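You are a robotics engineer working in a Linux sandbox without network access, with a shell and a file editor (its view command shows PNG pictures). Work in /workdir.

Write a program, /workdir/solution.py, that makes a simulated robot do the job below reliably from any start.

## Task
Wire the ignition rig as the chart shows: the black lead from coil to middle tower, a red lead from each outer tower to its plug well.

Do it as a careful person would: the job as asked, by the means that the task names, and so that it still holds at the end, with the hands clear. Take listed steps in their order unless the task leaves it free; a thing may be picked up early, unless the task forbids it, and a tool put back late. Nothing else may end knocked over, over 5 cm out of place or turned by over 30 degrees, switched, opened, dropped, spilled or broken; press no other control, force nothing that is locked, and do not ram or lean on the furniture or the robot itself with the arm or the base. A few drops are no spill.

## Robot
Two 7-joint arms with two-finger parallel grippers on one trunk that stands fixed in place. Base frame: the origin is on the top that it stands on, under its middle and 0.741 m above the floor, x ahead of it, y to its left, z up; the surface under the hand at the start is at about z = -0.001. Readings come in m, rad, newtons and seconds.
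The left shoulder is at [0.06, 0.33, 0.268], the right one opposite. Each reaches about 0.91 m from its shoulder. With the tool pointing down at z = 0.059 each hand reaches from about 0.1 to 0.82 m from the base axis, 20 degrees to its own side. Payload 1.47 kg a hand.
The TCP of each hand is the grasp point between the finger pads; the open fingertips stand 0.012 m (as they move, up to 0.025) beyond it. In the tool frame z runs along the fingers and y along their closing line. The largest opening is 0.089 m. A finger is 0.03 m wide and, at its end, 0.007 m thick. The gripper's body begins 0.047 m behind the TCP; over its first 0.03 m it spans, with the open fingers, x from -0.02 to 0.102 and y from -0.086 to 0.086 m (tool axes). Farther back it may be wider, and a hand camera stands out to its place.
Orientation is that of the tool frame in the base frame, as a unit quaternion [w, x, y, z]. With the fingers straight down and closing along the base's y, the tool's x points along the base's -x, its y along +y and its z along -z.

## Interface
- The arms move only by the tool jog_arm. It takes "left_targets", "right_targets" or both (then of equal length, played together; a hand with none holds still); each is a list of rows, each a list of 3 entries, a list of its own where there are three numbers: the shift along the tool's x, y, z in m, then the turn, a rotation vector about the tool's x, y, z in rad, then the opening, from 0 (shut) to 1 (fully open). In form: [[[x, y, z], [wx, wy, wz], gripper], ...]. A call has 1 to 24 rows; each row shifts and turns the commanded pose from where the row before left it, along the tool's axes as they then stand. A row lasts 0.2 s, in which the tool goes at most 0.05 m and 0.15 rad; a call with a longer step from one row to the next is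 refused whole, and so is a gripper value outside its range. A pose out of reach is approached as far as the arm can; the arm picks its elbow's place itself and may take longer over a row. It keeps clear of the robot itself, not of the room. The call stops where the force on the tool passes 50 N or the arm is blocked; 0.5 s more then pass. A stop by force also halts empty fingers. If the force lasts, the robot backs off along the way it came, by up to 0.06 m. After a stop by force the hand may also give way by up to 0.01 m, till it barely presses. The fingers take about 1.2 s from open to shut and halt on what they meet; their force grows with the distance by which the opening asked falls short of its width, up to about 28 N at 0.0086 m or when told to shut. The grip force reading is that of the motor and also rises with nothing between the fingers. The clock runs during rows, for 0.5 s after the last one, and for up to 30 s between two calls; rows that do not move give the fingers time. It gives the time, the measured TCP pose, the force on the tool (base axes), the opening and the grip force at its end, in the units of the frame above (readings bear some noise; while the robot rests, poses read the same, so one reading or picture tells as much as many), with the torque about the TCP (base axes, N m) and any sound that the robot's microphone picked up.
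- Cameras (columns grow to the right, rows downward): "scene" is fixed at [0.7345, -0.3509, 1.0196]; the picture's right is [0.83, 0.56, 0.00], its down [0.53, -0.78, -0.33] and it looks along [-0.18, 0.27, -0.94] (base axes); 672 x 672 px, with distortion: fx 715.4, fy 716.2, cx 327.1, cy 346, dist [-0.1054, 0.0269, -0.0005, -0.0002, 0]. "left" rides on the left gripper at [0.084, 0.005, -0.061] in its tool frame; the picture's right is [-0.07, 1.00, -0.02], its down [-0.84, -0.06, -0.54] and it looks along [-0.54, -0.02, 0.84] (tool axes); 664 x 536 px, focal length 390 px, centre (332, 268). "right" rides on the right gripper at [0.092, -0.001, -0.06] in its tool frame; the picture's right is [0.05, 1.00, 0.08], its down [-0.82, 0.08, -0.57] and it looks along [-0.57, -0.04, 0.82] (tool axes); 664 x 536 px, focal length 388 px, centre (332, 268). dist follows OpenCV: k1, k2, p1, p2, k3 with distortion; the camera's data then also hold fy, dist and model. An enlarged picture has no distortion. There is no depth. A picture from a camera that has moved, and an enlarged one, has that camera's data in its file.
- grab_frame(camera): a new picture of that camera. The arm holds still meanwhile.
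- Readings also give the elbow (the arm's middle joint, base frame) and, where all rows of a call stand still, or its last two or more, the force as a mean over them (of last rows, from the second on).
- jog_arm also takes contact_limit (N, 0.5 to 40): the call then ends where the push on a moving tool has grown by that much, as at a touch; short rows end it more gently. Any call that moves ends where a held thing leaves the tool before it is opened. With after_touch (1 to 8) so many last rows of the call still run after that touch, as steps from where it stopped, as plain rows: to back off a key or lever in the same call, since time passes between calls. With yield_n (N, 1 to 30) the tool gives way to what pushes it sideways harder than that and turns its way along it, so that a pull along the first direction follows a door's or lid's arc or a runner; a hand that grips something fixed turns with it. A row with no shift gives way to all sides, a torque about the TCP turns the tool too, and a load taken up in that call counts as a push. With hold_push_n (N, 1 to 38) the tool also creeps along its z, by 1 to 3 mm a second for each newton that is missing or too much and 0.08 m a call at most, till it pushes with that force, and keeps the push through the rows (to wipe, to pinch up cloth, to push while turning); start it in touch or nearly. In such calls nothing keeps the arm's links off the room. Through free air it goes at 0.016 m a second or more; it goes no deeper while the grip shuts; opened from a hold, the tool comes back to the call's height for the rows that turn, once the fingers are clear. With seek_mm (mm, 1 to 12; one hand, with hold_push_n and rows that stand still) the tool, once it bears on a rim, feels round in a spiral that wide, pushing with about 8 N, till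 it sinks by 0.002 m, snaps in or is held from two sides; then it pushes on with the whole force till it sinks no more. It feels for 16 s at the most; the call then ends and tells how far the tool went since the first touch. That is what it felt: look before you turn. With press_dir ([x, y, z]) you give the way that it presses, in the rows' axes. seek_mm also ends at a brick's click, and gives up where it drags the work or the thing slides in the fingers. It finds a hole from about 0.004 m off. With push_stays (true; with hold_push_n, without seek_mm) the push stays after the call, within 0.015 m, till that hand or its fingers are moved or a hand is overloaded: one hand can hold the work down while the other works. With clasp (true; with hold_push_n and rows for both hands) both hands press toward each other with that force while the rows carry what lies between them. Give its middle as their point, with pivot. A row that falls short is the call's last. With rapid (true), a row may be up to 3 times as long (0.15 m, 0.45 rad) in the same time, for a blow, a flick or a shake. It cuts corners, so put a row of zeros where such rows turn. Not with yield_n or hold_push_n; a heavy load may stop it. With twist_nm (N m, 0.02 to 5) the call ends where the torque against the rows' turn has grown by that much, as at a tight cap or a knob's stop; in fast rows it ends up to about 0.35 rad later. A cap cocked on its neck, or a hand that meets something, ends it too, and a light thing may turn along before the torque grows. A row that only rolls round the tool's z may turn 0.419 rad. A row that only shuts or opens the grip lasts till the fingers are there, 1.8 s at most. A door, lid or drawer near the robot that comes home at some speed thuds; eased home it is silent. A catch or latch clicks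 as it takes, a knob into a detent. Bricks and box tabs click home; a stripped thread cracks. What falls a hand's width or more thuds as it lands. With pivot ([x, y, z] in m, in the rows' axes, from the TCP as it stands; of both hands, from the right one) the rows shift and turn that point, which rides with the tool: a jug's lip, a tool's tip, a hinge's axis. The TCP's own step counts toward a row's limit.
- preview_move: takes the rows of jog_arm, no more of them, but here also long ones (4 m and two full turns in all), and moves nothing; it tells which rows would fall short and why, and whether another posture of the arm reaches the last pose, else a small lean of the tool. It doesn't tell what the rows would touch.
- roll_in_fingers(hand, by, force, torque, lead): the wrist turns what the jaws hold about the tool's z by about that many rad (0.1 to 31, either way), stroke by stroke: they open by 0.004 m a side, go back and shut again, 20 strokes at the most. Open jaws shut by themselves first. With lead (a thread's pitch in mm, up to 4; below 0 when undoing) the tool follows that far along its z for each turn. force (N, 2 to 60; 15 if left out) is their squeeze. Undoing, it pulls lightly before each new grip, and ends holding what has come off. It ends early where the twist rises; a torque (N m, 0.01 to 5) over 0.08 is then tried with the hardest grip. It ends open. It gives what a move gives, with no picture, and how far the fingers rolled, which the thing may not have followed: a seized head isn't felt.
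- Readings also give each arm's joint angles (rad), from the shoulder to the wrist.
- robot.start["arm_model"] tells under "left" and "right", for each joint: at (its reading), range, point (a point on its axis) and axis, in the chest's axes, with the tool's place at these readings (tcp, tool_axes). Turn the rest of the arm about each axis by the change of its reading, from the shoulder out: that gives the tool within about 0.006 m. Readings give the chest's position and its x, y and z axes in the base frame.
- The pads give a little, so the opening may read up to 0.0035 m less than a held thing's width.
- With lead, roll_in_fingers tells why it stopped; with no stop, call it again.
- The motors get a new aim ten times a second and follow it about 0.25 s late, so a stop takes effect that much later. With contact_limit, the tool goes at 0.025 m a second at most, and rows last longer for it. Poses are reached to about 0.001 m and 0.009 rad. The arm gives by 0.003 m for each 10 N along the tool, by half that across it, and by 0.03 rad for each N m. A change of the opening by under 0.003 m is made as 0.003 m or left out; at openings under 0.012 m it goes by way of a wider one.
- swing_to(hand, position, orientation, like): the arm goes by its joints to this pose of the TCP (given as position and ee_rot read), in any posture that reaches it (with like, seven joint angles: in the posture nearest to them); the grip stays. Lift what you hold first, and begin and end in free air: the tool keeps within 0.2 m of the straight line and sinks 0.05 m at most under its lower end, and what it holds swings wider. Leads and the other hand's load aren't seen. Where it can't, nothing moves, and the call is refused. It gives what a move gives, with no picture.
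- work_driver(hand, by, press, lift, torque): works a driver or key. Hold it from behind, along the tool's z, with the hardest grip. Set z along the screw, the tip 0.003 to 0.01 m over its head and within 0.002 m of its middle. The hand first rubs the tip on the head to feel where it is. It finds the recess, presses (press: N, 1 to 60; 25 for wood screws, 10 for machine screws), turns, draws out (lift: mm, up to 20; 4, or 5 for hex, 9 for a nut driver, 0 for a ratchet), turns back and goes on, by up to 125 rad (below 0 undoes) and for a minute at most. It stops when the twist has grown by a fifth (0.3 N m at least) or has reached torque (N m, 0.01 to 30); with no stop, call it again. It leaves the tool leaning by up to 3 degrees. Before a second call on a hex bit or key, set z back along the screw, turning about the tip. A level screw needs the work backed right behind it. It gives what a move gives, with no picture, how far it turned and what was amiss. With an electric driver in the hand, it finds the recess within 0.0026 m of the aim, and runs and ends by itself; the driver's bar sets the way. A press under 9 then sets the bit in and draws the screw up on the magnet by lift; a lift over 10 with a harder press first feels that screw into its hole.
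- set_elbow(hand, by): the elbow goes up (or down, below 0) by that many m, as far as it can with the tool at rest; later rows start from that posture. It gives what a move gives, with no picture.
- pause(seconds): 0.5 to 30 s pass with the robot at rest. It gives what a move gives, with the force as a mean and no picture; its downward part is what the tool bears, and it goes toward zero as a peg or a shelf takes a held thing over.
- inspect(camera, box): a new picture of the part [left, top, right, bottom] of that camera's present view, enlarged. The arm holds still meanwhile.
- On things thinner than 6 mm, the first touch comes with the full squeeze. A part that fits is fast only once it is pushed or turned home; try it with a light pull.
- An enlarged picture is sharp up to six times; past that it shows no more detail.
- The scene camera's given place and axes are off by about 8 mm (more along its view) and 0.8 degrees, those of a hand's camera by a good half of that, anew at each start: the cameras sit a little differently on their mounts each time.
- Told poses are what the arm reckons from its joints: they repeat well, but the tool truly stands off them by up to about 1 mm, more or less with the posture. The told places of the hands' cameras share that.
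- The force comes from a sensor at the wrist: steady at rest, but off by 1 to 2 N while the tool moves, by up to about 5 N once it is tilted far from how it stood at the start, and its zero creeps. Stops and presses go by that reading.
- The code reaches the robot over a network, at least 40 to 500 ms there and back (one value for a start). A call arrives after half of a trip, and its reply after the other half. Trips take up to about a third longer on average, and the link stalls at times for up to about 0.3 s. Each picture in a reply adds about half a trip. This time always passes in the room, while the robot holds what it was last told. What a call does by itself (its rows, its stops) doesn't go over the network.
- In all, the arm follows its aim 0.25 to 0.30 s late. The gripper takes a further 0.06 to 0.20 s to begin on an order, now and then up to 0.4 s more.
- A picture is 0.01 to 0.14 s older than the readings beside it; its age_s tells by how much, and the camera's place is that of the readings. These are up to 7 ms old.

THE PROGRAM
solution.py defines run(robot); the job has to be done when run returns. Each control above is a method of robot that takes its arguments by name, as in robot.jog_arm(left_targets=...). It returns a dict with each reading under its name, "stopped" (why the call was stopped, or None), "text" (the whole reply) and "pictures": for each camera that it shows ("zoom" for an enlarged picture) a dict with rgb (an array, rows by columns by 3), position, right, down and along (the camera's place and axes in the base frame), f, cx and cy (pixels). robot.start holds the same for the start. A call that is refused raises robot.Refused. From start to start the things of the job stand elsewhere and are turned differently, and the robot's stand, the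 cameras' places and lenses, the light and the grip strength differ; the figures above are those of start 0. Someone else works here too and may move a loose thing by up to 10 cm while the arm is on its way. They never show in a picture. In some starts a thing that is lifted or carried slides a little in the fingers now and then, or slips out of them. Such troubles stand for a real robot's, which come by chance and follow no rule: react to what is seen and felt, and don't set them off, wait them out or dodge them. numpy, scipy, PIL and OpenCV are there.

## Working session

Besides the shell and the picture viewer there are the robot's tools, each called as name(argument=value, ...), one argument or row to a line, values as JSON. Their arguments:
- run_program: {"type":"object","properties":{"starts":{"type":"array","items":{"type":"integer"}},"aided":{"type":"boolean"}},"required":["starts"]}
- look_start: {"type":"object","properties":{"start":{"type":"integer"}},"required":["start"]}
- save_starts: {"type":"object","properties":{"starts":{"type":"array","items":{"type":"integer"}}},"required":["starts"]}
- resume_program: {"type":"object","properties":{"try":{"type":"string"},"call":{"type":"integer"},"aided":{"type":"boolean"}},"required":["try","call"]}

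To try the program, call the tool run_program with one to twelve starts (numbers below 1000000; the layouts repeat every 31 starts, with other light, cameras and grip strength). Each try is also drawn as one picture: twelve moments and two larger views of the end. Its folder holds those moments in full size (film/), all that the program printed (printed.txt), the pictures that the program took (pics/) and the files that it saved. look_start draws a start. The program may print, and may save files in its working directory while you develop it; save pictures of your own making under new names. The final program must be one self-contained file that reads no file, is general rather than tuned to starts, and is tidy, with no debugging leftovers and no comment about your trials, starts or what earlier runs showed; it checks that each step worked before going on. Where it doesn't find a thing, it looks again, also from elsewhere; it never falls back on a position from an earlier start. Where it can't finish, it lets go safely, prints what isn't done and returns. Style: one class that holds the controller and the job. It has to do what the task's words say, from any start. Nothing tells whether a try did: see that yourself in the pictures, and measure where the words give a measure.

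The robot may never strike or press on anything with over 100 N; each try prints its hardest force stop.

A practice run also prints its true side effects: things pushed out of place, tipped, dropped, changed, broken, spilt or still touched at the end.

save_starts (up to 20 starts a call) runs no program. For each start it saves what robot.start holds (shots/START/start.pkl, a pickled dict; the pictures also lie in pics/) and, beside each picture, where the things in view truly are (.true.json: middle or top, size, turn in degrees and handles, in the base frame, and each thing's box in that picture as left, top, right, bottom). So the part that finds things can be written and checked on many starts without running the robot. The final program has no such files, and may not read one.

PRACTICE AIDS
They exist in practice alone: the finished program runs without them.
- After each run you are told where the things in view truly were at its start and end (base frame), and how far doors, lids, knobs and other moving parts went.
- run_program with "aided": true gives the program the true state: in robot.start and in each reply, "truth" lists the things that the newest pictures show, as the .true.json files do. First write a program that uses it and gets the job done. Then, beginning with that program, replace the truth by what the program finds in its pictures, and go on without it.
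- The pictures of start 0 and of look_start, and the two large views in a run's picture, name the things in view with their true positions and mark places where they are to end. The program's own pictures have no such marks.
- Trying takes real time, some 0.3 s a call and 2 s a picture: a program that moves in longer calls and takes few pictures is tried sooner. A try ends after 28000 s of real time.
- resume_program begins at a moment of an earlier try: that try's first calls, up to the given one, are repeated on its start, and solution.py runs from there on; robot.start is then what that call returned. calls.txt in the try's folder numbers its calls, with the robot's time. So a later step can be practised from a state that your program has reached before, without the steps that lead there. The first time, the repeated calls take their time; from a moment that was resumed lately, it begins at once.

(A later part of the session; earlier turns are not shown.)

```bash
cd /workdir; sed -n 330,720p solution.py
```

```text
        low, high = np.transpose(self.robot.start["arm_model"][self.hand]["range"])
        room = np.minimum(joints - low, high - joints)
        elbow = self.forward(joints)[2][:, 3, 2]
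        return (40 * (np.maximum(0.4 - room, 0) ** 2).sum(1) + 8 * np.maximum(0.33 - elbow, 0)
                + 15 * (excess([-1.0, 0.85, -1.0], joints[:, 1::2]) ** 2).sum(1)
                + 0.5 * excess(abs(joints[:, 2]), 1.2))

    def best_posture(self, places, axes, extra=0.0):
        """The handiest clear posture for any one of the poses, or None."""
        joints, index = self.seek_postures(places, axes, 12)
        if not len(joints):
            return None
        room = self.posture_clearance(joints).min(0)
        cost = (np.broadcast_to(extra, len(places))[index] + 60 * excess(0.05, room) + 1000 * (room < 0.025)
                + self.strain(joints) + 0.25 * length(joints - self.reading("joint angles")))
        return joints[cost.argmin()] if cost.min() < 1000 else None

    # ---------------------------------------------------------------- the room

    def from_rig(self, points):
        return np.asarray(points) @ self.rig_axes.T + self.rig_origin

    def to_rig(self, points):
        return (points - self.rig_origin) @ self.rig_axes

    def socket(self, name):
        return self.from_rig(SOCKETS[name])

    def height(self, points):
        """Over the board, or beside that over the table."""
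        local = self.to_rig(points)
        beside = np.maximum(BOARD[0] - local[..., :2], local[..., :2] - BOARD[1]).max(-1)
        return local[..., 2] + np.clip(beside - 0.004, 0, BOARD_THICKNESS)

    def rig_distance(self, points):
        """Signed distance from the rig and the boots that stand in it."""
        x, y, z = np.moveaxis(self.to_rig(points), -1, 0)
        drums = RIG_DRUMS + [(a, b, 0.009, top + BARREL_LENGTH * (name in self.plugged))
                             for name, (a, b, top) in SOCKETS.items()]
        drums += [(*SOCKETS[name][:2], 0.006, SOCKETS[name][2] + BOOT_LENGTH) for name in self.plugged]
        solids = [(np.hypot(x - a, y - b) - radius, z - top) for a, b, radius, top in drums]
        solids += [(np.maximum(abs(x - a) - half_x, abs(y) - half_y), z - top)
                   for a, half_x, half_y, top in RIG_BOXES]
        return np.min([np.where((beside > 0) & (above > 0), np.hypot(beside, above),
                                np.maximum(beside, above)) for beside, above in solids], axis=0)

    @staticmethod
    def cloud_distance(cloud, points, limit):
        distance = np.full(points.shape[:-1], limit)
        if len(cloud):
            near = ((points > cloud.min(0) - limit) & (points < cloud.max(0) + limit)).all(-1)
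            distance[near] = cKDTree(cloud).query(points[near], eps=0.05, distance_upper_bound=limit)[0]
        return np.minimum(distance, limit)

    def clearance(self, points, radii, own=None):
        """The room between balls and what is rigid, and between them and the cables' loops."""
        limit = np.max(radii) + 0.04
        trunk = np.hypot(points[..., 0], points[..., 1]) - 0.06
        chart = self.cloud_distance(self.chart, points, limit + 0.03) - 0.02
        hard = np.min([self.height(points), trunk, chart], axis=0)
        _, across, height = np.moveaxis(self.to_rig(points), -1, 0)
        near = np.maximum(abs(across) - 0.11, height - 0.21) < radii
        hard[near] = np.minimum(hard[near], self.rig_distance(points[near]))
        loops = [np.linspace(arch, arch[::-1], 14)[:7].reshape(-1, 3)
                 for name, arch in self.arches.items() if name != own]
        soft = self.cloud_distance(np.vstack([np.zeros((0, 3)), *loops]), points, limit)
        return np.array([hard - radii, soft - radii - CABLE_RADIUS])

    def hand_balls(self, places, axes):
        lens, lens_axes = self.mount[self.hand]
        balls = np.vstack([HAND_BALLS, [*(lens - 0.016 * lens_axes[:, 2]), 0.022]])
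        return places[..., None, :] + balls[:, :3] @ np.swapaxes(axes, -1, -2), balls[:, 3]

    def arm_balls(self, joints):
        pivots = self.forward(joints)[2]
        return np.linspace(pivots[:, 3], pivots[:, 5], 6, axis=1), 0.065

    def posture_clearance(self, joints):
        return np.minimum(self.clearance(*self.hand_balls(*self.forward(joints)[:2])).min(-1),
                          self.clearance(*self.arm_balls(joints)).min(-1))

    def risk(self, joints):
        hard, soft = self.posture_clearance(joints)
        return 40 * excess(0.04, hard) + 10 * excess(0.03, soft) + 200 * excess(0.005, soft)

    def crowding(self, points, radii, wanted, own=None):
        """The cost of sets of balls that have less room than wanted."""
        hard, soft = self.clearance(points, radii, own)
        lack, caught = excess(1, hard / wanted).max(-1), excess(0.006, soft).max(-1)
        return 3 * lack + 60 * np.log1p(excess(lack, 0.5)) + 60 * caught + 500 * excess(caught, 0.022)

    def hand_crowding(self, places, axes, own=None, margin=0.0015):
        """The farther a part of the hand is from the fingertips, the more room it is given."""
        points, radii = self.hand_balls(places, axes)
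        behind = 0.022 - self.hand_balls(np.zeros(3), np.eye(3))[0][:, 2]
        return self.crowding(points, radii, np.minimum(margin + 0.15 * behind, 0.03), own)

    # ---------------------------------------------------------------- cameras

    @staticmethod
    def as_view(picture):
        axes = np.column_stack([picture["right"], picture["down"], picture["along"]])
        return Record(rgb=np.asarray(picture["rgb"]), origin=np.array(picture["position"], float),
                      axes=Rotation.from_matrix(axes).as_matrix(), bend=picture.get("dist"),
                      focal=np.array([picture["f"], picture.get("fy") or picture["f"]]),
                      centre=np.array([picture["cx"], picture["cy"]]) - 0.5)

    @staticmethod
    def corrected(view, error):
        """The view with its camera shifted and turned, in the camera's own axes."""
        return Record(**{**vars(view), "origin": view.origin + view.axes @ error[:3],
                         "axes": view.axes @ turn(error[3:])})

    @staticmethod
    def project(view, points):
        """Pixels and depths of points; what lies far outside the view lands off the picture."""
        local = (points - view.origin) @ view.axes
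        depth = np.maximum(local[..., 2], 1e-4)
        flat = np.clip(local[..., :2] / depth[..., None], -1.5, 1.5)
        if view.bend is not None:
            square = (flat ** 2).sum(-1, keepdims=True)
            flat = flat * (1 + view.bend[0] * square + view.bend[1] * square ** 2)
        return view.centre + view.focal * flat, depth

    @staticmethod
    def rays(view, pixels):
        """Directions through pixels of a view without distortion, scaled to a depth of one."""
        flat = (pixels - view.centre) / view.focal
        return np.concatenate([flat, np.ones_like(flat[..., :1])], -1) @ view.axes.T

    @staticmethod
    def in_picture(view, pixels, margin=0):
        size = np.array(view.rgb.shape[1::-1]) - 1
        return ((pixels >= margin) & (pixels <= size - margin)).all(-1)

    @staticmethod
    def sample(image, pixels):
        """Interpolated values of an image at pixels of any batch shape; zero outside it."""
        flat = pixels.reshape(-1, 2).astype(np.float32)
        grid = np.vstack([flat, np.zeros((1024 - len(flat) % 1024, 2), np.float32)])
        values = cv2.remap(image, grid.reshape(-1, 1024, 2), None, cv2.INTER_LINEAR)
        return values.reshape(len(grid), -1)[:len(flat)].reshape(pixels.shape[:-1] + image.shape[2:])

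    def picture(self, around=None, span=0.1):
        """A view from the hand; with around, one enlarged to about that span round that point."""
        if around is None:
            picture = self.call("grab_frame", camera=self.hand)["pictures"][self.hand]
        else:
            (place, axes), (lens, lens_axes) = self.pose(), self.mount[self.hand]
            whole = self.as_view(self.robot.start["pictures"][self.hand])
            whole.origin, whole.axes = place + axes @ lens, axes @ lens_axes
            pixel, depth = self.project(whole, around)
            size = np.array(whole.rgb.shape[1::-1])
            half = size / 2 * np.clip(span * whole.focal[1] / depth / size[1], 1 / 6, 1)
            pixel = np.clip(pixel, half, size - half)
            box = np.r_[pixel - half, pixel + half].round().astype(int).tolist()
            picture = self.call("inspect", camera=self.hand, box=box)["pictures"]["zoom"]
        return self.corrected(self.as_view(picture), self.mount_error.get(self.hand, np.zeros(6)))

    def past_fingers(self, view):
        """A map of a fresh view: zero where a finger may show in it, one elsewhere."""
        clear, (place, axes) = np.ones(view.rgb.shape[:2], np.float32), self.pose()
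        for side in (-1, 1):
            finger = (FINGER + [0, self.reading("grip_width") / 2, 0]) * [1, side, 1]
            corners = self.project(view, place + finger @ axes.T)[0]
            cv2.fillConvexPoly(clear, cv2.convexHull(np.int32(corners)), 0)
        return clear

    def look(self, target, eye, wide=np.zeros(3)):
        """A view of a point from as near to the eye as the arm gets, its rows along wide; or None."""
        lens, lens_axes = self.mount[self.hand]
        _, below, ahead = (abs(FINGER_CORNER) - lens) @ lens_axes
        over_fingers = turn([min(below / ahead - 0.3, -0.12), 0, 0])
        above_shoulder = self.forward(self.reading("joint angles")[None])[2][0, 0] + [0.3, 0, 0.2]
        places, axes, extra = [], [], []
        for share, roll in itertools.product((0, 0.2, 0.4, 0.7), np.arange(12) * np.pi / 6):
            origin = eye + share * (above_shoulder - eye)
            camera = turn(turn_between(-UP, unit(target - origin))) @ np.diag([1.0, -1.0, -1.0])
            tool = camera @ turn(roll * UP) @ over_fingers @ lens_axes.T
            places.append(origin - tool @ lens)
            axes.append(tool)
            extra.append(20 * length(origin - eye) + 1 + tool[2, 2] - 3 * abs(tool[:, 1] @ wide))
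        for _ in range(2):
            joints = self.best_posture(np.array(places), np.array(axes), np.array(extra))
            if joints is not None and self.travel(joints):
                return self.picture()
        return None

    # ---------------------------------------------------------------- finding the rig

    def spot_rig(self, views):
        """Place the rig roughly, where a red disc lies on a blue plate in the views laid flat."""
        cell = 0.005
        x, y = np.meshgrid(np.arange(0, 1.1, cell), np.arange(-0.8, 0.8, cell))
        plate_plane, cap_plane = (np.dstack([x, y, np.full_like(x, z)]) for z in (0.012, 0.075))
        blue = red = 0
        for view in views:
            r, g, b = cv2.split(np.log(cv2.GaussianBlur(np.float32(view.rgb), (0, 0), 1.2) + 8))
            blue += self.sample(np.clip((b - r - 0.05) / 0.5, 0, 1), self.project(view, plate_plane)[0])
            red += self.sample(np.clip((r - g - abs(g - b) / 2 - 0.2) / 0.4, 0, 1),
                               self.project(view, cap_plane)[0])

        def contrast(image, inside, outside):
            kernel = np.float32(inside / inside.sum() - outside / outside.sum())
            return np.maximum(cv2.filter2D(image, -1, kernel, borderType=cv2.BORDER_CONSTANT), 0)

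        around = np.dstack(np.meshgrid(*[np.arange(-70, 71) * cell] * 2, [0.0]))
        from_cap, cap_x = length(around), SOCKETS["middle"][0]
        cap = contrast(red, from_cap < 0.044, (from_cap > 0.055) & (from_cap < 0.075))
        best = -1.0
        for yaw in np.radians(np.arange(0, 360, 2)):
            along, across, _ = np.moveaxis(around @ turn(yaw * UP) + [cap_x, 0, 0], -1, 0)
            plate, cover = (np.maximum(abs(along - a) - half_x, abs(across) - half_y)
                            for a, half_x, half_y, _ in RIG_BOXES)
            score = cap * contrast(blue, (plate < 0) & (cover > 0) & (from_cap > 0.047),
                                   (plate > 0) & (plate < 0.03)) ** 2
            if score.max() > best:
                best, self.rig_axes = score.max(), turn(yaw * UP)
                middle = np.array([x.flat[score.argmax()], y.flat[score.argmax()], 0.0])
                self.rig_origin = middle - cap_x * self.rig_axes[:, 0]

    def find_holes(self, view, wells):
        """Pixels of what looks like a plug well's dark hole, or like a tower's bright rim."""
        cell, half = 0.0004, 18
        x, y = np.meshgrid(np.arange(-0.26, 0.26, cell), np.arange(-0.09, 0.09, cell))
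        plane = self.from_rig(np.dstack([x, y, np.full_like(x, SOCKETS["1" if wells else "A"][2])]))
        pixels = np.float32(self.project(view, plane)[0])
        flat = cv2.GaussianBlur(self.sample(np.float32(view.rgb[..., 1]), pixels), (0, 0), 0.8)
        radius = np.hypot(*np.mgrid[-half:half + 1, -half:half + 1]) * cell
        pattern = (radius > 0.0037) & (wells | (radius < 0.0047))
        match = cv2.matchTemplate(flat, cv2.GaussianBlur(np.float32(pattern), (0, 0), 1.3),
                                  cv2.TM_CCOEFF_NORMED)
        match = np.pad(match, half)
        holes = []
        for row, col in np.argwhere((match > 0.5) & (match == cv2.dilate(match, np.ones((25, 25))))):
            weight = np.maximum(match[row - 2:row + 3, col - 2:col + 3] - 0.85 * match[row, col], 0)
            holes.append(np.tensordot(weight, pixels[row - 2:row + 3, col - 2:col + 3]) / weight.sum())
        holes = np.reshape(holes, (-1, 2))
        return holes[self.in_picture(view, holes, 12)]

    def match_sockets(self, view):
        """Name the holes in a view by fitting the rig's whole pattern to them."""
        steps = np.arange(-0.04, 0.041, 0.004)
        trials = np.array([*itertools.product(steps, steps, steps[4:-4:2], np.arange(-0.1, 0.101, 0.02))])
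        points = np.array([*SOCKETS.values()]) @ turn(trials[:, 3:] * UP) + trials[:, None, :3]
        pixels, depth = self.project(view, self.from_rig(points))
        holes = {wells: self.find_holes(view, wells) for wells in (False, True)}
        gaps = np.stack([self.cloud_distance(holes[name.isdigit()], pixels[:, k], 100.0)
                         for k, name in enumerate(SOCKETS)], 1) * depth / view.focal[0]
        best = (np.minimum(gaps, 0.006) ** 2).sum(1).argmin()
        return {name: min(holes[name.isdigit()], key=lambda hole: length(hole - pixels[best, k]))
                for k, name in enumerate(SOCKETS) if gaps[best, k] < 0.0045}

    def calibrate(self):
        """Fit the rig's place and the hand camera's seat to the sockets, seen from five sides."""
        self.mount_error.pop(self.hand, None)
        sightings = []

        def residuals(x):
            return np.concatenate([x[4:] * np.repeat([100, 60], 3)] + [
                self.project(self.corrected(view, x[4:]), x[:3] + turn(x[3] * UP) @ SOCKETS[name])[0]
                - pixel for view, name, pixel in sightings])

        for eye in [(0, 0, 0.30), (0.14, 0, 0.22), (0, 0.15, 0.21), (-0.15, 0, 0.21), (0, -0.15, 0.21)]:
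            target = self.from_rig((0.02, 0.0, 0.08))
            view = self.look(target, target + eye)
            found = self.match_sockets(view) if view else {}
            if len(found) >= 6:
                sightings += [(view, name, pixel) for name, pixel in found.items()]
                guess = np.r_[self.rig_origin, bearing(self.rig_axes[:, 0]), np.zeros(6)]
                fit = least_squares(residuals, guess, loss="soft_l1", x_scale=0.01)
                self.rig_origin, self.rig_axes = fit.x[:3], turn(fit.x[3] * UP)
                if self.hand not in self.grey:
                    self.take_grey(view)
        if len(sightings) < 24 or np.median(np.abs(fit.fun)) > 1.0:
            return False
        self.mount_error[self.hand] = fit.x[4:]
        return True

    def find_rig(self):
        """Find the rig and take the arm on its side for the work; the other one is parked."""
        views = [self.as_view(picture) for picture in self.robot.start["pictures"].values()]
        for reach in (0.45, 0.6, 0.3):
            self.spot_rig(views)
            self.hand = "left" if self.rig_origin[1] < 0 else "right"
            self.change_hands()
            self.set_grip(OPEN)
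            if (self.wiring or self.read_chart()) and self.calibrate():
                return
            self.park()
            views = []
            for self.hand, side in zip(HANDS, (0.25, -0.25)):
                views.append(self.look(np.array([reach + 0.1, side, 0.0]), np.array([reach, side, 0.5])))
                self.park()
            views.append(self.as_view(self.call("grab_frame", camera="scene")["pictures"]["scene"]))
            views = [view for view in views if view]
        raise RuntimeError("the rig was not found" if self.wiring else "the chart could not be read")

    def plate_contrast(self, poses, gap):
        """For poses (x, y, z, yaw) of the rig: how much bluer and darker it is inside the plate's rim."""
        _, half_x, half_y, top = RIG_BOXES[0]
        outward = np.repeat(level(np.arange(4) * np.pi / 2), 40, axis=0)
        along = np.cross(UP, outward) * np.tile(np.linspace(-0.9, 0.9, 40), 4)[:, None]
        rim, contrast = (outward + along) * [half_x, half_y, 0], 0
        for view, way in itertools.product(self.views, (-1, 1)):
            is_far = ((self.to_rig(view.origin) - rim) * outward).sum(1, keepdims=True) < 0
            points = (rim + top * is_far * UP + way * gap * outward) @ turn(-poses[:, 3:] * UP)
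            r, _, b = self.sample(view.smooth, self.project(view, points + poses[:, None, :3])[0]).T + 10
            contrast += way * np.mean([-np.clip(b / r, 1.08, 1.4), np.clip(r / 400, 0.15, 0.4)], axis=1)
        return contrast

    def follow_rig(self):
        """Take the rig's frame along if its plate clearly fits the survey better elsewhere."""
        best = known = np.r_[self.rig_origin, bearing(self.rig_axes[:, 0])]
        for reach, count in [(0.11, 4000), (0.03, 800), (0.012, 400), (0.005, 400), (0.002, 400)]:
            trials = best + reach * self.random.uniform(-1, 1, (count, 4)) * [1, 1, 0, 3]
            trials[0] = best
            best = trials[self.plate_contrast(trials, min(reach / 2, 0.012)).sum(0).argmax()]
        before, after = self.plate_contrast(np.array([known, best]), 0.003).T
        if (after > 1.2 * before).all() and length((best - known) * [1, 1, 0, 0.2]) > 0.005:
            self.rig_origin, self.rig_axes = best[:3], turn(best[3] * UP)

    # ---------------------------------------------------------------- the chart

    @staticmethod
    def on_chart(marks, middle, yaw):
        """Where marks on the sheet are, for one or many places of its disc and turns of its stand."""
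        return marks @ SHEET_AXES @ turn(np.multiply.outer(-yaw, UP)) + middle[..., None, :]

    def spot_chart(self, view):
        """Tell whether the chart's print fits a view, and if so note where it stands."""
        green = cv2.GaussianBlur(np.log(np.float32(view.rgb[..., 1]) + 20), (0, 0), 1.5)
        ink = cv2.morphologyEx(green, cv2.MORPH_BLACKHAT, np.ones((121, 121)))
        ink = np.dstack([ink, self.past_fingers(view)])
        low, high = [0, 0, 0.13, -4], [*green.shape[::-1], 0.16, 4]  # the disc's pixel and height; yaw
        trials = self.random.uniform(low, high, (80000, 4))
        for spread, kept in [(8, 400), (5, 100), (3, 30), (2, 10), (1, 8), (0.6, 6), (0.3, 6), (0, 1)]:
            marks = self.random.uniform(*SHEET, (150 + 2000000 // len(trials), 2))
            wanted = sum(dark * (length(excess(abs(marks - (u, v)), (half_u, half_v))) <= radius)
                         for u, v, half_u, half_v, radius, dark in CHART_PRINT)
            rays = self.rays(view, trials[:, :2])
            middles = view.origin + rays * (trials[:, 2:3] - view.origin[2]) / np.minimum(rays[:, 2:], -0.2)
            match = []
            for batch in np.array_split(np.arange(len(trials)), 20):
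                points = self.on_chart(marks, middles[batch], trials[batch, 3])
                seen, clear = np.moveaxis(self.sample(ink, self.project(view, points)[0]), -1, 0)
                seen -= np.average(seen, 1, clear + 1e-6)[:, None]
                match += [*unit(seen * clear) @ unit(wanted - wanted.mean())]
            trials = np.repeat(trials[np.argsort(match)[-kept:]], 30, axis=0)
            trials = self.random.normal(trials, spread * np.array([1, 1, 0.002, 0.015])).clip(low, high)
        if max(match) < 0.56:
            return False
        self.stand = middles[np.argmax(match)], trials[0, 3]
        sheet = self.on_chart(np.array([*itertools.product(*np.linspace(*SHEET, 14).T)]), *self.stand)
        self.chart = np.linspace(sheet, sheet * [1, 1, 0], 6).reshape(-1, 3)
        return True

    def match_figures(self, view):
        """How like each figure in the chart's red line is to each well's number in its drawing."""
        def patch(mark, cell):
            points = self.on_chart(mark + cell * np.mgrid[-36:37, -34:35].T, *self.stand)
            return self.sample(np.float32(view.rgb[..., 1]), self.project(view, points)[0])

        def cropped(image):
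            ink = cv2.GaussianBlur(excess(0.7 * np.median(image), image), (0, 0), 10)
            col, row = cv2.minMaxLoc(ink[17:-17, 12:-12])[3]
            return image[row:row + 35, col:col + 25]

        numbers = [cropped(patch(mark, 0.00062)) for mark in WELL_NUMBERS]
        return np.array([[cv2.matchTemplate(patch(mark, 0.0005), number, cv2.TM_CCOEFF_NORMED).max()
                          for number in numbers] for mark in RED_FIGURES])

    def chart_views(self):
        """Seek the chart from one side after another; give a close view each time that it is found."""
        around = self.from_rig((0.0, 0.38, 0.1))
        for yaw in np.radians([0, -90, 90, -20, 20, 180, -45, 45, 0]) + bearing(self.rig_axes[:, 0]):
            ahead = level(yaw + np.pi / 2)
            view = self.look(around + 0.15 * ahead, around - 0.3 * ahead + 0.4 * UP, level(yaw))
            if view and self.spot_chart(view):
                middle = self.on_chart(np.array(WELL_NUMBERS + RED_FIGURES), *self.stand)[2:].mean(0)
                wide = level(self.stand[1])
                view = self.look(middle, middle + 0.32 * (UP + np.cross(wide, UP)), wide)
                if view and self.spot_chart(view):
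                    yield view

    def read_chart(self):
        """Read which well belongs to each outer tower; tell whether that worked."""
        for view in self.chart_views():
            match = self.match_figures(view)
            if len(set(match.argmax(1))) == 4 and match.max(1).min() > 0.6:
                wells = dict(zip("ABCD", map(str, match.argmax(1) + 1)))
```

```bash
cd /workdir; sed -n 720,1100p solution.py
```

```text
                wells = dict(zip("ABCD", map(str, match.argmax(1) + 1)))
                # The far side comes first. Loops then hem A in, so its lead begins at the well.
                reds = [("D", wells["D"]), (wells["A"], "A"), ("B", wells["B"]), ("C", wells["C"])]
                self.wiring = [("black", "coil", "middle")] + [("red", *ends) for ends in reds]
                return True
        return False

    def carry_chart(self, middle, yaw):
        """Pinch the chart's top edge, lift it off what it stands on, and set it down as given."""
        over, hold = self.on_chart(CHART_HOLD, *self.stand)
        goal = self.on_chart(CHART_HOLD, np.r_[middle[:2], self.stand[0][2]], yaw)[1]
        side = np.pi * ((self.shoulder() - hold) @ level(self.stand[1]) > 0)
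        slanted = turn(turn_between(UP, SHEET_AXES[1])) @ self.upright(side) @ turn([0, 0.8, 0])
        first, last = turn(np.outer([self.stand[1], yaw], UP)) @ slanted
        self.set_grip(2 * WIDE)
        joints = self.best_posture((over + 0.05 * UP)[None], first[None])
        if joints is None or not self.travel(joints):
            return
        if self.follow([(over, first)]) and self.feel_along([hold], first):
            self.set_grip(SHUT)
            self.follow([(hold + 0.03 * UP, first), (goal + 0.03 * UP, last)], pace=0.012)
            place, axes = self.pose()
            self.feel_along([place - 0.055 * UP], axes)
            self.set_grip(2 * WIDE)
        place, axes = self.pose()
        self.follow([(place - 0.05 * axes[:, 2] + 0.03 * UP, axes)], pace=0.018)

    def stand_chart(self, middle, yaw):
        """Have the spare hand bring the chart to this stand, and see that it is there."""
        for _ in range(4):
            if not any(self.chart_views()):
                break
            if length((self.stand[0] - middle)[:2]) < 0.025 and abs(wrapped(self.stand[1] - yaw)) < 0.2:
                return
            self.change_hands()
            self.carry_chart(middle, yaw)
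            self.change_hands()
        raise RuntimeError("the chart could not be moved")

    # ---------------------------------------------------------------- finding boots

    def take_grey(self, view):
        board = self.from_rig([*itertools.product(np.linspace(-0.3, 0.3, 60), (-0.072, 0.08, 0.11), [0])])
        pixels = self.project(view, board)[0]
        self.grey[self.hand] = np.median(self.sample(view.rgb, pixels[self.in_picture(view, pixels)]), 0)

    def add_tints(self, view):
        """Give a fresh view its maps of how red, black and brassy it is, and where it can see."""
        view.smooth = cv2.GaussianBlur(np.float32(view.rgb * (160 / self.grey[self.hand])), (0, 0), 0.7)
        r, g, b = cv2.split(np.log(view.smooth + 10))
        red = r - g - 0.6 * excess(g, b)
        black = np.log(190) - np.max([r, g, b], axis=0) - 2 * excess(abs(r - b), 0.12)
        brass = g - b - excess(r - g, 0.5)
        view.tints = np.float32(np.dstack([red, black, brass, self.past_fingers(view)])).clip(0)
        return view

    def open_views(self, views, point):
        """The views that show a point, with neither the rig nor a finger in the way."""
        steps = np.arange(0.016, 0.16, 0.008)[:, None]
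        return [view for view in views if self.sample(view.tints, self.project(view, point)[0])[3] > 0.99
                and self.rig_distance(point + steps * unit(view.origin - point)).min() > 0]

    @staticmethod
    def outline(view, face, axis):
        """Points on a boot's outline as seen in a view, their outward directions and weights."""
        toward = unit(view.origin - face)
        side = unit(np.cross(axis, toward))
        facing = np.sum(axis * toward, axis=-1, keepdims=True)
        frame = np.stack([axis, side, -np.sign(facing) * np.cross(side, axis)], axis=-2)
        broadside = np.sqrt(excess(1, facing ** 2))
        covered = ON_PIN & (OUTLINE[:, 0] * broadside < -facing * BARREL_RADIUS)
        covered |= AT_PIN_FOOT & (OUTLINE[:, 2] * facing > 0)
        weight = ~covered * np.clip(2.5 * broadside - 0.7, 0.05, 1)
        return face[..., None, :] + OUTLINE[:, :3] @ frame, OUTLINE[:, 3:5] @ frame[..., :2, :], weight

    def likeness(self, views, colour, faces, axes, gap):
        """How well boots in these poses stand out in the views: their bodies, and their pins."""
        sums = weights = 0
        for view in views:
            points, outward, weight = self.outline(view, faces, axes)
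            inner, outer = (self.sample(view.tints, self.project(view, points + way * gap * outward)[0])
                            for way in (-1, 1))
            step = inner - outer
            step = np.where(ON_PIN, step[..., 2] / 0.35, step[..., COLOURS.index(colour)] / 0.5)
            weight = weight * (inner[..., 3] * outer[..., 3] > 0.99)
            sums += weight * np.tanh(step)
            weights += weight
        return np.array([sums[:, part].sum(1) / (weights[:, part].sum(1) + 3) for part in (~ON_PIN, ON_PIN)])

    def match_boot(self, views, colour, faces, axes, gaps=(0.003, 0.0025, 0.002, 0.0015, 0.0015)):
        """The best of these poses, bettered by drawing new ones round the best few."""
        for gap in gaps:
            body, pin = self.likeness(views, colour, faces, axes, gap)
            best = np.argsort(-2 * body - pin)[:12]
            boot = Record(colour=colour, face=faces[best[0]], axis=axes[best[0]],
                          body=body[best[0]], pin=pin[best[0]], tied=None, crook=np.inf, urgency=0)
            elite = np.hstack([faces, axes])[best]
            drawn = elite[0] + self.random.normal(0, 0.3, (200, len(best))) @ (elite - elite.mean(0))
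            drawn[0] = elite[0]
            faces, axes = drawn[:, :3], unit(drawn[:, 3:])
        return boot

    def find_edges(self, view, colour, face, axis, reach):
        """For each point of the outline the nearest strong edge, and a weighted normal to it."""
        points, outward, weight = self.outline(view, face, axis)
        pixels, depth = self.project(view, points)
        normals = unit(self.project(view, points + 0.001 * outward)[0] - pixels)
        span = max(reach * view.focal[0] / depth.mean(), 2.0)
        offsets = np.linspace(-1, 1, 41)
        lines = pixels[:, None] + span * offsets[:, None] * normals[:, None]
        inner, outer = (lines + way * max(0.8, span / 8) * normals[:, None] for way in (-1, 1))
        step = self.sample(view.tints, inner) - self.sample(view.tints, outer)
        step = np.where(ON_PIN[:, None], step[..., 2], step[..., COLOURS.index(colour)])
        strength = length(self.sample(view.smooth, inner) - self.sample(view.smooth, outer))
        strength *= (1 - 0.4 * offsets ** 2) * np.clip(0.4 + 20 * step, 0.2, 1)
        peak = excess(strength, 0.7 * strength.max(1, keepdims=True)) + 1e-9
        peak *= abs(offsets - offsets[strength.argmax(1), None]) < 0.4
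        edges = (peak[..., None] * lines).sum(1) / peak.sum(1, keepdims=True)
        clear = self.sample(view.tints, lines)[..., 3].min(1) > 0.99
        weight = weight * clear * np.tanh(strength.max(1) / 12) * np.where(AT_PIN_TIP, 0.2, 0.5)
        return edges, normals / (0.2 * span), weight

    @staticmethod
    def posed(boot, change):
        return boot.face + change[..., :3], unit(boot.axis + change[..., 3:])

    def refine_boot(self, views, boot, freedom, guess=0.0, reaches=(0.002, 0.001, 0.0005, 0.0003)):
        """Fit the outline to the edges. Each row of freedom is a likely shift and tilt of the boot."""
        def residuals(x):
            parts = [x]
            for view, (edges, normals, weight) in zip(views, found):
                pixels = self.project(view, self.outline(view, *self.posed(boot, x @ freedom))[0])[0]
                off = ((pixels - edges) * normals).sum(1)
                parts.append(weight * off / np.sqrt(1 + off ** 2 / 4))
            return np.concatenate(parts)

        x = guess + np.zeros(len(freedom))
        face, axis = self.posed(boot, x @ freedom)
        for reach in reaches:
            found = [self.find_edges(view, boot.colour, face, axis, reach) for view in views]
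            x = least_squares(residuals, x, method="lm", ftol=1e-4).x
            face, axis = self.posed(boot, x @ freedom)
        body, pin = self.likeness(views, boot.colour, face[None], axis[None], 0.0015)[:, 0]
        return Record(**{**vars(boot), "face": face, "axis": axis, "body": body, "pin": pin})

    def thick_spots(self, views, colour):
        """Places off the rig where the views agree on something of a barrel's colour and girth."""
        cells = np.mgrid[-0.48:0.48:0.004, -0.28:0.40:0.004, 0.0005:0.19:0.004].reshape(3, -1).T
        cells, girths = self.from_rig(cells), np.array([3, 4, 5, 6, 8, 10, 13])
        votes = seen = 0
        for view in views:
            tint = view.tints[..., COLOURS.index(colour)]
            cores = np.array([cv2.dilate(cv2.erode(tint, disc(girth)), disc(girth // 3))
                              - cv2.morphologyEx(tint, cv2.MORPH_OPEN, disc(3 * girth)) for girth in girths])
            pixels, depth = self.project(view, cells)
            clear = self.sample(view.tints[..., 3], pixels) > 0.99
            col, row = (pixels * clear[:, None]).round().astype(int).T
            scale = np.searchsorted(girths[1:], 0.0058 * view.focal[0] / depth)
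            votes += clear * np.clip(cores[scale, row, col] / 0.5, 0, 1)
            seen += clear
        score = votes / np.maximum(seen + 0.5, 2.5)
        cells, score = cells[score > 0.4], score[score > 0.4]
        score *= self.rig_distance(cells) > 0.005
        spots = []
        while len(spots) < 30 and score.any():
            spots.append(cells[score.argmax()])
            score *= length(cells - spots[-1]) > 0.016
        return spots

    def find_boots(self, views, colour):
        """The boots of a colour that are in no socket, the plainest first."""
        axes = np.repeat(all_round(250), 4, axis=0)
        ahead = np.tile([0.006, 0.012, 0.018, 0.024], 250)[:, None]
        found, boots = [], []
        for spot in self.thick_spots(views, colour):
            open_views = self.open_views(views, spot)
            if len(open_views) > 1:
                faces = spot + ahead * axes + self.random.normal(0, 0.001, axes.shape)
                boot = self.match_boot(open_views, colour, faces, axes)
                if boot.body > 0.35:
                    found.append(self.refine_boot(open_views, boot, ANY_WAY))
        for boot in sorted(found, key=lambda boot: -2 * boot.body - boot.pin):
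            middle = self.middle(boot)
            to_others = np.reshape([self.middle(other) - middle for other in boots], (-1, 3))
            seen_alone = sum((length(np.cross(unit(view.origin - middle), to_others)) > 0.012).all()
                             for view in self.open_views(views, middle))
            if boot.body > 0.3 and seen_alone > 1 and self.rig_distance(middle) > 0.004:
                boots.append(boot)
        return boots

    @staticmethod
    def is_plain(boot):
        return boot.pin > 0.15 and 2 * boot.body + boot.pin > 1.5

    @staticmethod
    def middle(boot):
        return boot.face - BARREL_LENGTH / 2 * boot.axis

    def gauge(self, grip, colour):
        """Measure how the boot sits between the fingers."""
        place, axes = self.pose()
        held = axes @ grip.axes
        meant = Record(colour=colour, face=place + axes @ grip.face, axis=held[:, 2])
        view = self.add_tints(self.picture(meant.face - 0.008 * meant.axis, 0.075))
        view.tints[..., 3] = 1
        freedom = np.hstack([IN_FINGERS[:, :3] @ held.T, IN_FINGERS[:, 3:] @ held.T])
        guess = np.zeros(len(freedom))
        for gap, spread in ((0.0015, 1.0), (0.0006, 0.4), (0.0003, 0.2)):
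            drawn = self.random.normal(guess, spread, (1500, len(guess)))
            likeness = self.likeness([view], colour, *self.posed(meant, drawn @ freedom), gap)
            guess = drawn[(70 * likeness.sum(0) - length(drawn) ** 2).argmax()]
        boot = self.refine_boot([view], meant, freedom, guess, (0.0007, 0.0004, 0.0003))
        tilted = turn(turn_between(meant.axis, boot.axis)) @ held
        return Record(face=axes.T @ (boot.face - place), axes=axes.T @ tilted, body=boot.body, pin=boot.pin)

    # ---------------------------------------------------------------- telling the leads apart

    def survey(self, eyes, target=None):
        """Add views from these places in the rig's frame: of a point there, or of the whole board."""
        for x, y, z in self.random.normal(eyes, 0.008):
            aim = (0.3 * x, 0.05 + 0.2 * y, 0.08) if target is None else target
            view = self.look(self.from_rig(aim), self.from_rig((x, y, z)), self.rig_axes[:, 0])
            if view:
                self.views.append(self.add_tints(view))

    def look_round(self, boot):
        target = self.to_rig(boot.face)
        sides = bearing(boot.axis @ self.rig_axes) + np.arange(4) * np.pi / 2
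        self.survey(target + 0.22 * (level(sides) + UP), target)

    def shows(self, boot):
        return any(self.likeness([view], boot.colour, boot.face[None], boot.axis[None], 0.002)[0, 0] > 0.22
                   for view in self.views)

    def take_stock(self):
        """Look the board over afresh: the rig may have moved, and a boot may have come out."""
        self.views = []
        self.survey(SURVEYS[0])
        if len(self.views) < 3:
            self.survey(SURVEYS[1])
        if len(self.views) < 3:
            raise RuntimeError("the hand's camera could not be brought over the board")
        self.follow_rig()
        for name in list(self.plugged):
            if not self.shows(self.seated(name)):
                self.look_round(self.seated(name))
            if not self.shows(self.seated(name)):
                del self.plugged[name]
                self.arches.pop(name, None)

    def seek_ends(self, colour, tied):
        """Look for the boots that may be plugged next, from more places if there is doubt."""
        for eyes in ([], SURVEYS[1]):
            self.survey(eyes)
            ends, sure = self.free_ends(self.find_boots(self.views, colour), colour, tied)
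            if ends and not self.is_plain(ends[0]):
                self.look_round(ends[0])
                ends, sure = self.free_ends(self.find_boots(self.views, colour), colour, tied)
            if sure:
                break
        return ends

    def seated(self, name):
        return Record(colour=self.plugged[name], face=self.socket(name), axis=-UP)

    @staticmethod
    def arch(first, second):
        """Points along the bow in which a cable stands between two boots."""
        t = np.linspace(0, 1, 36)[:, None]
        handle = np.linspace(0.02, 0.4, 40)[:, None, None]
        a, b = (boot.face - BOOT_LENGTH * boot.axis for boot in (first, second))
        bows = (a + (b - a) * t ** 2 * (3 - 2 * t)
                - 3 * handle * t * (1 - t) * ((1 - t) * first.axis + t * second.axis))
        return bows[abs(length(np.diff(bows, axis=1)).sum(1) - CABLE_LENGTH[first.colour]).argmin()]

    def trace(self, first, last):
        """Follow the cable from one boot to another through the views: how well it shows, and its path."""
        start, goal = (boot.face - BOOT_LENGTH * boot.axis for boot in (first, last))
        step, channel = CABLE_LENGTH[first.colour] / 52, COLOURS.index(first.colour)
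        maps = [(cv2.GaussianBlur(view.tints[..., channel].clip(0.3, 0.8), (0, 0), 1.5) - 0.65)
                * view.tints[..., 3] for view in self.views]
        paths, ways, scores = start[None, None], -first.axis[None], np.zeros(1)
        for left in step * np.arange(52)[::-1]:
            parents = np.repeat(np.arange(len(paths)), 3000 // len(paths))
            bends = np.cross(self.random.normal(0, 0.17, (len(parents), 3)), ways[parents])
            ways = unit(ways[parents] + bends)
            points = paths[parents, -1] + step * ways
            seen = [self.sample(tint, self.project(view, points)[0]) for view, tint in zip(self.views, maps)]
            scores = scores[parents] + 5 * np.mean(seen, axis=0) - 2 * length(bends) ** 2
            straight = min(0.3 * left, 0.03)
            short = excess(length(goal - points - straight * (last.axis + ways)), left - 2 * straight)
            order = np.argsort(250 * short - scores)
            cells = np.round(points[order] / 0.003) @ [1, 1e3, 1e6]
            kept = order[np.sort(np.unique(cells, return_index=True)[1])[:300]]
            paths = np.hstack([paths[parents[kept]], points[kept, None]])
            ways, scores = ways[kept], scores[kept]
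        return scores[0] - 250 * short[kept[0]], paths[0]

    @staticmethod
    def pair_up(boots, span):
        """Give each boot its likeliest other end, and note how crooked that lead would lie."""
        def crook(pair):
            a, b = pair
            line = a.face - b.face
            return abs(length(line) - span) / 0.1 + length(a.axis - unit(line)) + length(b.axis + unit(line))

        for boot in boots:
            boot.other_end, boot.crook = boot.face - span * unit(boot.axis * [1, 1, 0]), np.inf
        for a, b in sorted(itertools.combinations(boots, 2), key=crook):
            if a.crook == b.crook == np.inf:
                a.other_end, b.other_end = b.face, a.face
                a.crook = b.crook = crook((a, b))

    def free_ends(self, boots, colour, tied):
        """The free end of the lead in socket tied, else those of the loose leads; and if that is sure."""
        count = (2 if colour == "black" else 8) - list(self.plugged.values()).count(colour)
        plain = [boot for boot in boots if self.is_plain(boot)][:count]
        self.pair_up(plain or boots, CABLE_LENGTH[colour] + 2 * BOOT_LENGTH - 0.007)
        if not tied:
            self.loose = np.reshape([boot.face for boot in plain], (-1, 3))
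            for boot in plain:  # a lead that lies astray is taken first, so that the rest can be told apart
                in_socket = min(length(boot.face - self.socket(name)) for name in SOCKETS) < PIN_LENGTH
                boot.urgency = 4 * (boot.crook > 0.9) + 12 * in_socket
            return plain or boots[:1], len(plain) == count
        best, ends = 30.0 if len(plain) == count else 55.0, []
        for boot in boots:
            score, path = self.trace(boot, self.seated(tied))
            moved = self.cloud_distance(self.loose, boot.face[None], 0.01)[0]
            score += 8 * (2 * boot.body + boot.pin) + 20 * min(boot.crook, 1.5) + 1000 * moved
            if score > best:
                best, ends, self.arches[tied] = score, [boot], path
                boot.tied, boot.other_end = tied, self.socket(tied)
                boot.others = np.array([other.face - back * other.axis for other in plain if other is not boot
                                        for back in np.linspace(0, BARREL_LENGTH, 5)])
        return ends, any(self.is_plain(end) and (len(plain) == count or end.axis[2] < -0.3) for end in ends)

    def lies_flat(self, boot):
        return 0.003 < self.to_rig(self.middle(boot))[2] < BARREL_RADIUS + 0.003 and abs(boot.axis[2]) < 0.12

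    def confirm(self, boot):
        """The boot as a close look shows it, with the leads that lie round it; None if it is gone.

        Only its depth along the line of sight is still taken from the survey."""
        def matched(views, around, freedom, **options):
            poses = self.posed(around, self.random.normal(size=(900, 6)) @ freedom)
            return self.match_boot(views, boot.colour, *poses, **options)

        def as_deep_as(other):
            face, axis = self.posed(seen, np.r_[other.face - seen.face, other.axis - seen.axis] @ in_depth)
            return Record(**{**vars(boot), "face": face, "axis": axis})

        view = self.add_tints(self.picture(self.middle(boot), 0.11))
        seen = matched([view], boot, 0.6 * ANY_WAY)
        if 2 * seen.body + seen.pin < 1.0:
            return None
        sight = unit(seen.face - view.origin)
        in_depth = np.kron(np.eye(2), np.outer(sight, sight))
        views = [view] + self.open_views(self.views, self.middle(boot))
        near = matched(views, as_deep_as(boot), ANY_WAY @ in_depth, gaps=(0.002,))
        near, freedom = as_deep_as(self.refine_boot(views, near, ANY_WAY)), ANY_WAY - ANY_WAY @ in_depth
        if self.lies_flat(boot) or self.lies_flat(near):
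            near.face += sight * (BARREL_RADIUS - self.to_rig(near.face)[2]) / sight[2]
            near.axis, freedom = unit(near.axis * [1, 1, 0]), ANY_WAY[[0, 1, 3, 4]]
        near = self.refine_boot([view], near, freedom)
        near.litter = self.litter(view, near)
        return near

    def litter(self, view, boot):
        """Points round a boot where the rig stands, or a view shows a red lead lying on the board."""
        floor = self.middle(boot) + np.mgrid[-0.05:0.05:0.002, -0.05:0.05:0.002, 0:1].reshape(3, -1).T
        floor[:, 2] = self.rig_origin[2] + 1.5 * CABLE_RADIUS
        beside = abs((floor - view.origin) @ unit(np.cross(boot.axis, boot.face - view.origin))) > 0.011
        red = self.sample(view.tints, self.project(view, floor)[0])[:, 0] > 0.5
        return floor[beside & red | (self.rig_distance(floor) < 0)]

    # ---------------------------------------------------------------- planning

    @staticmethod
    def grip(lean, depth, ahead):
        """A held boot in the tool frame: its face, and its axes (toward the hand, across, pin)."""
        axes = turn(np.multiply.outer(np.pi / 2 - lean, [0, 1, 0]))
```

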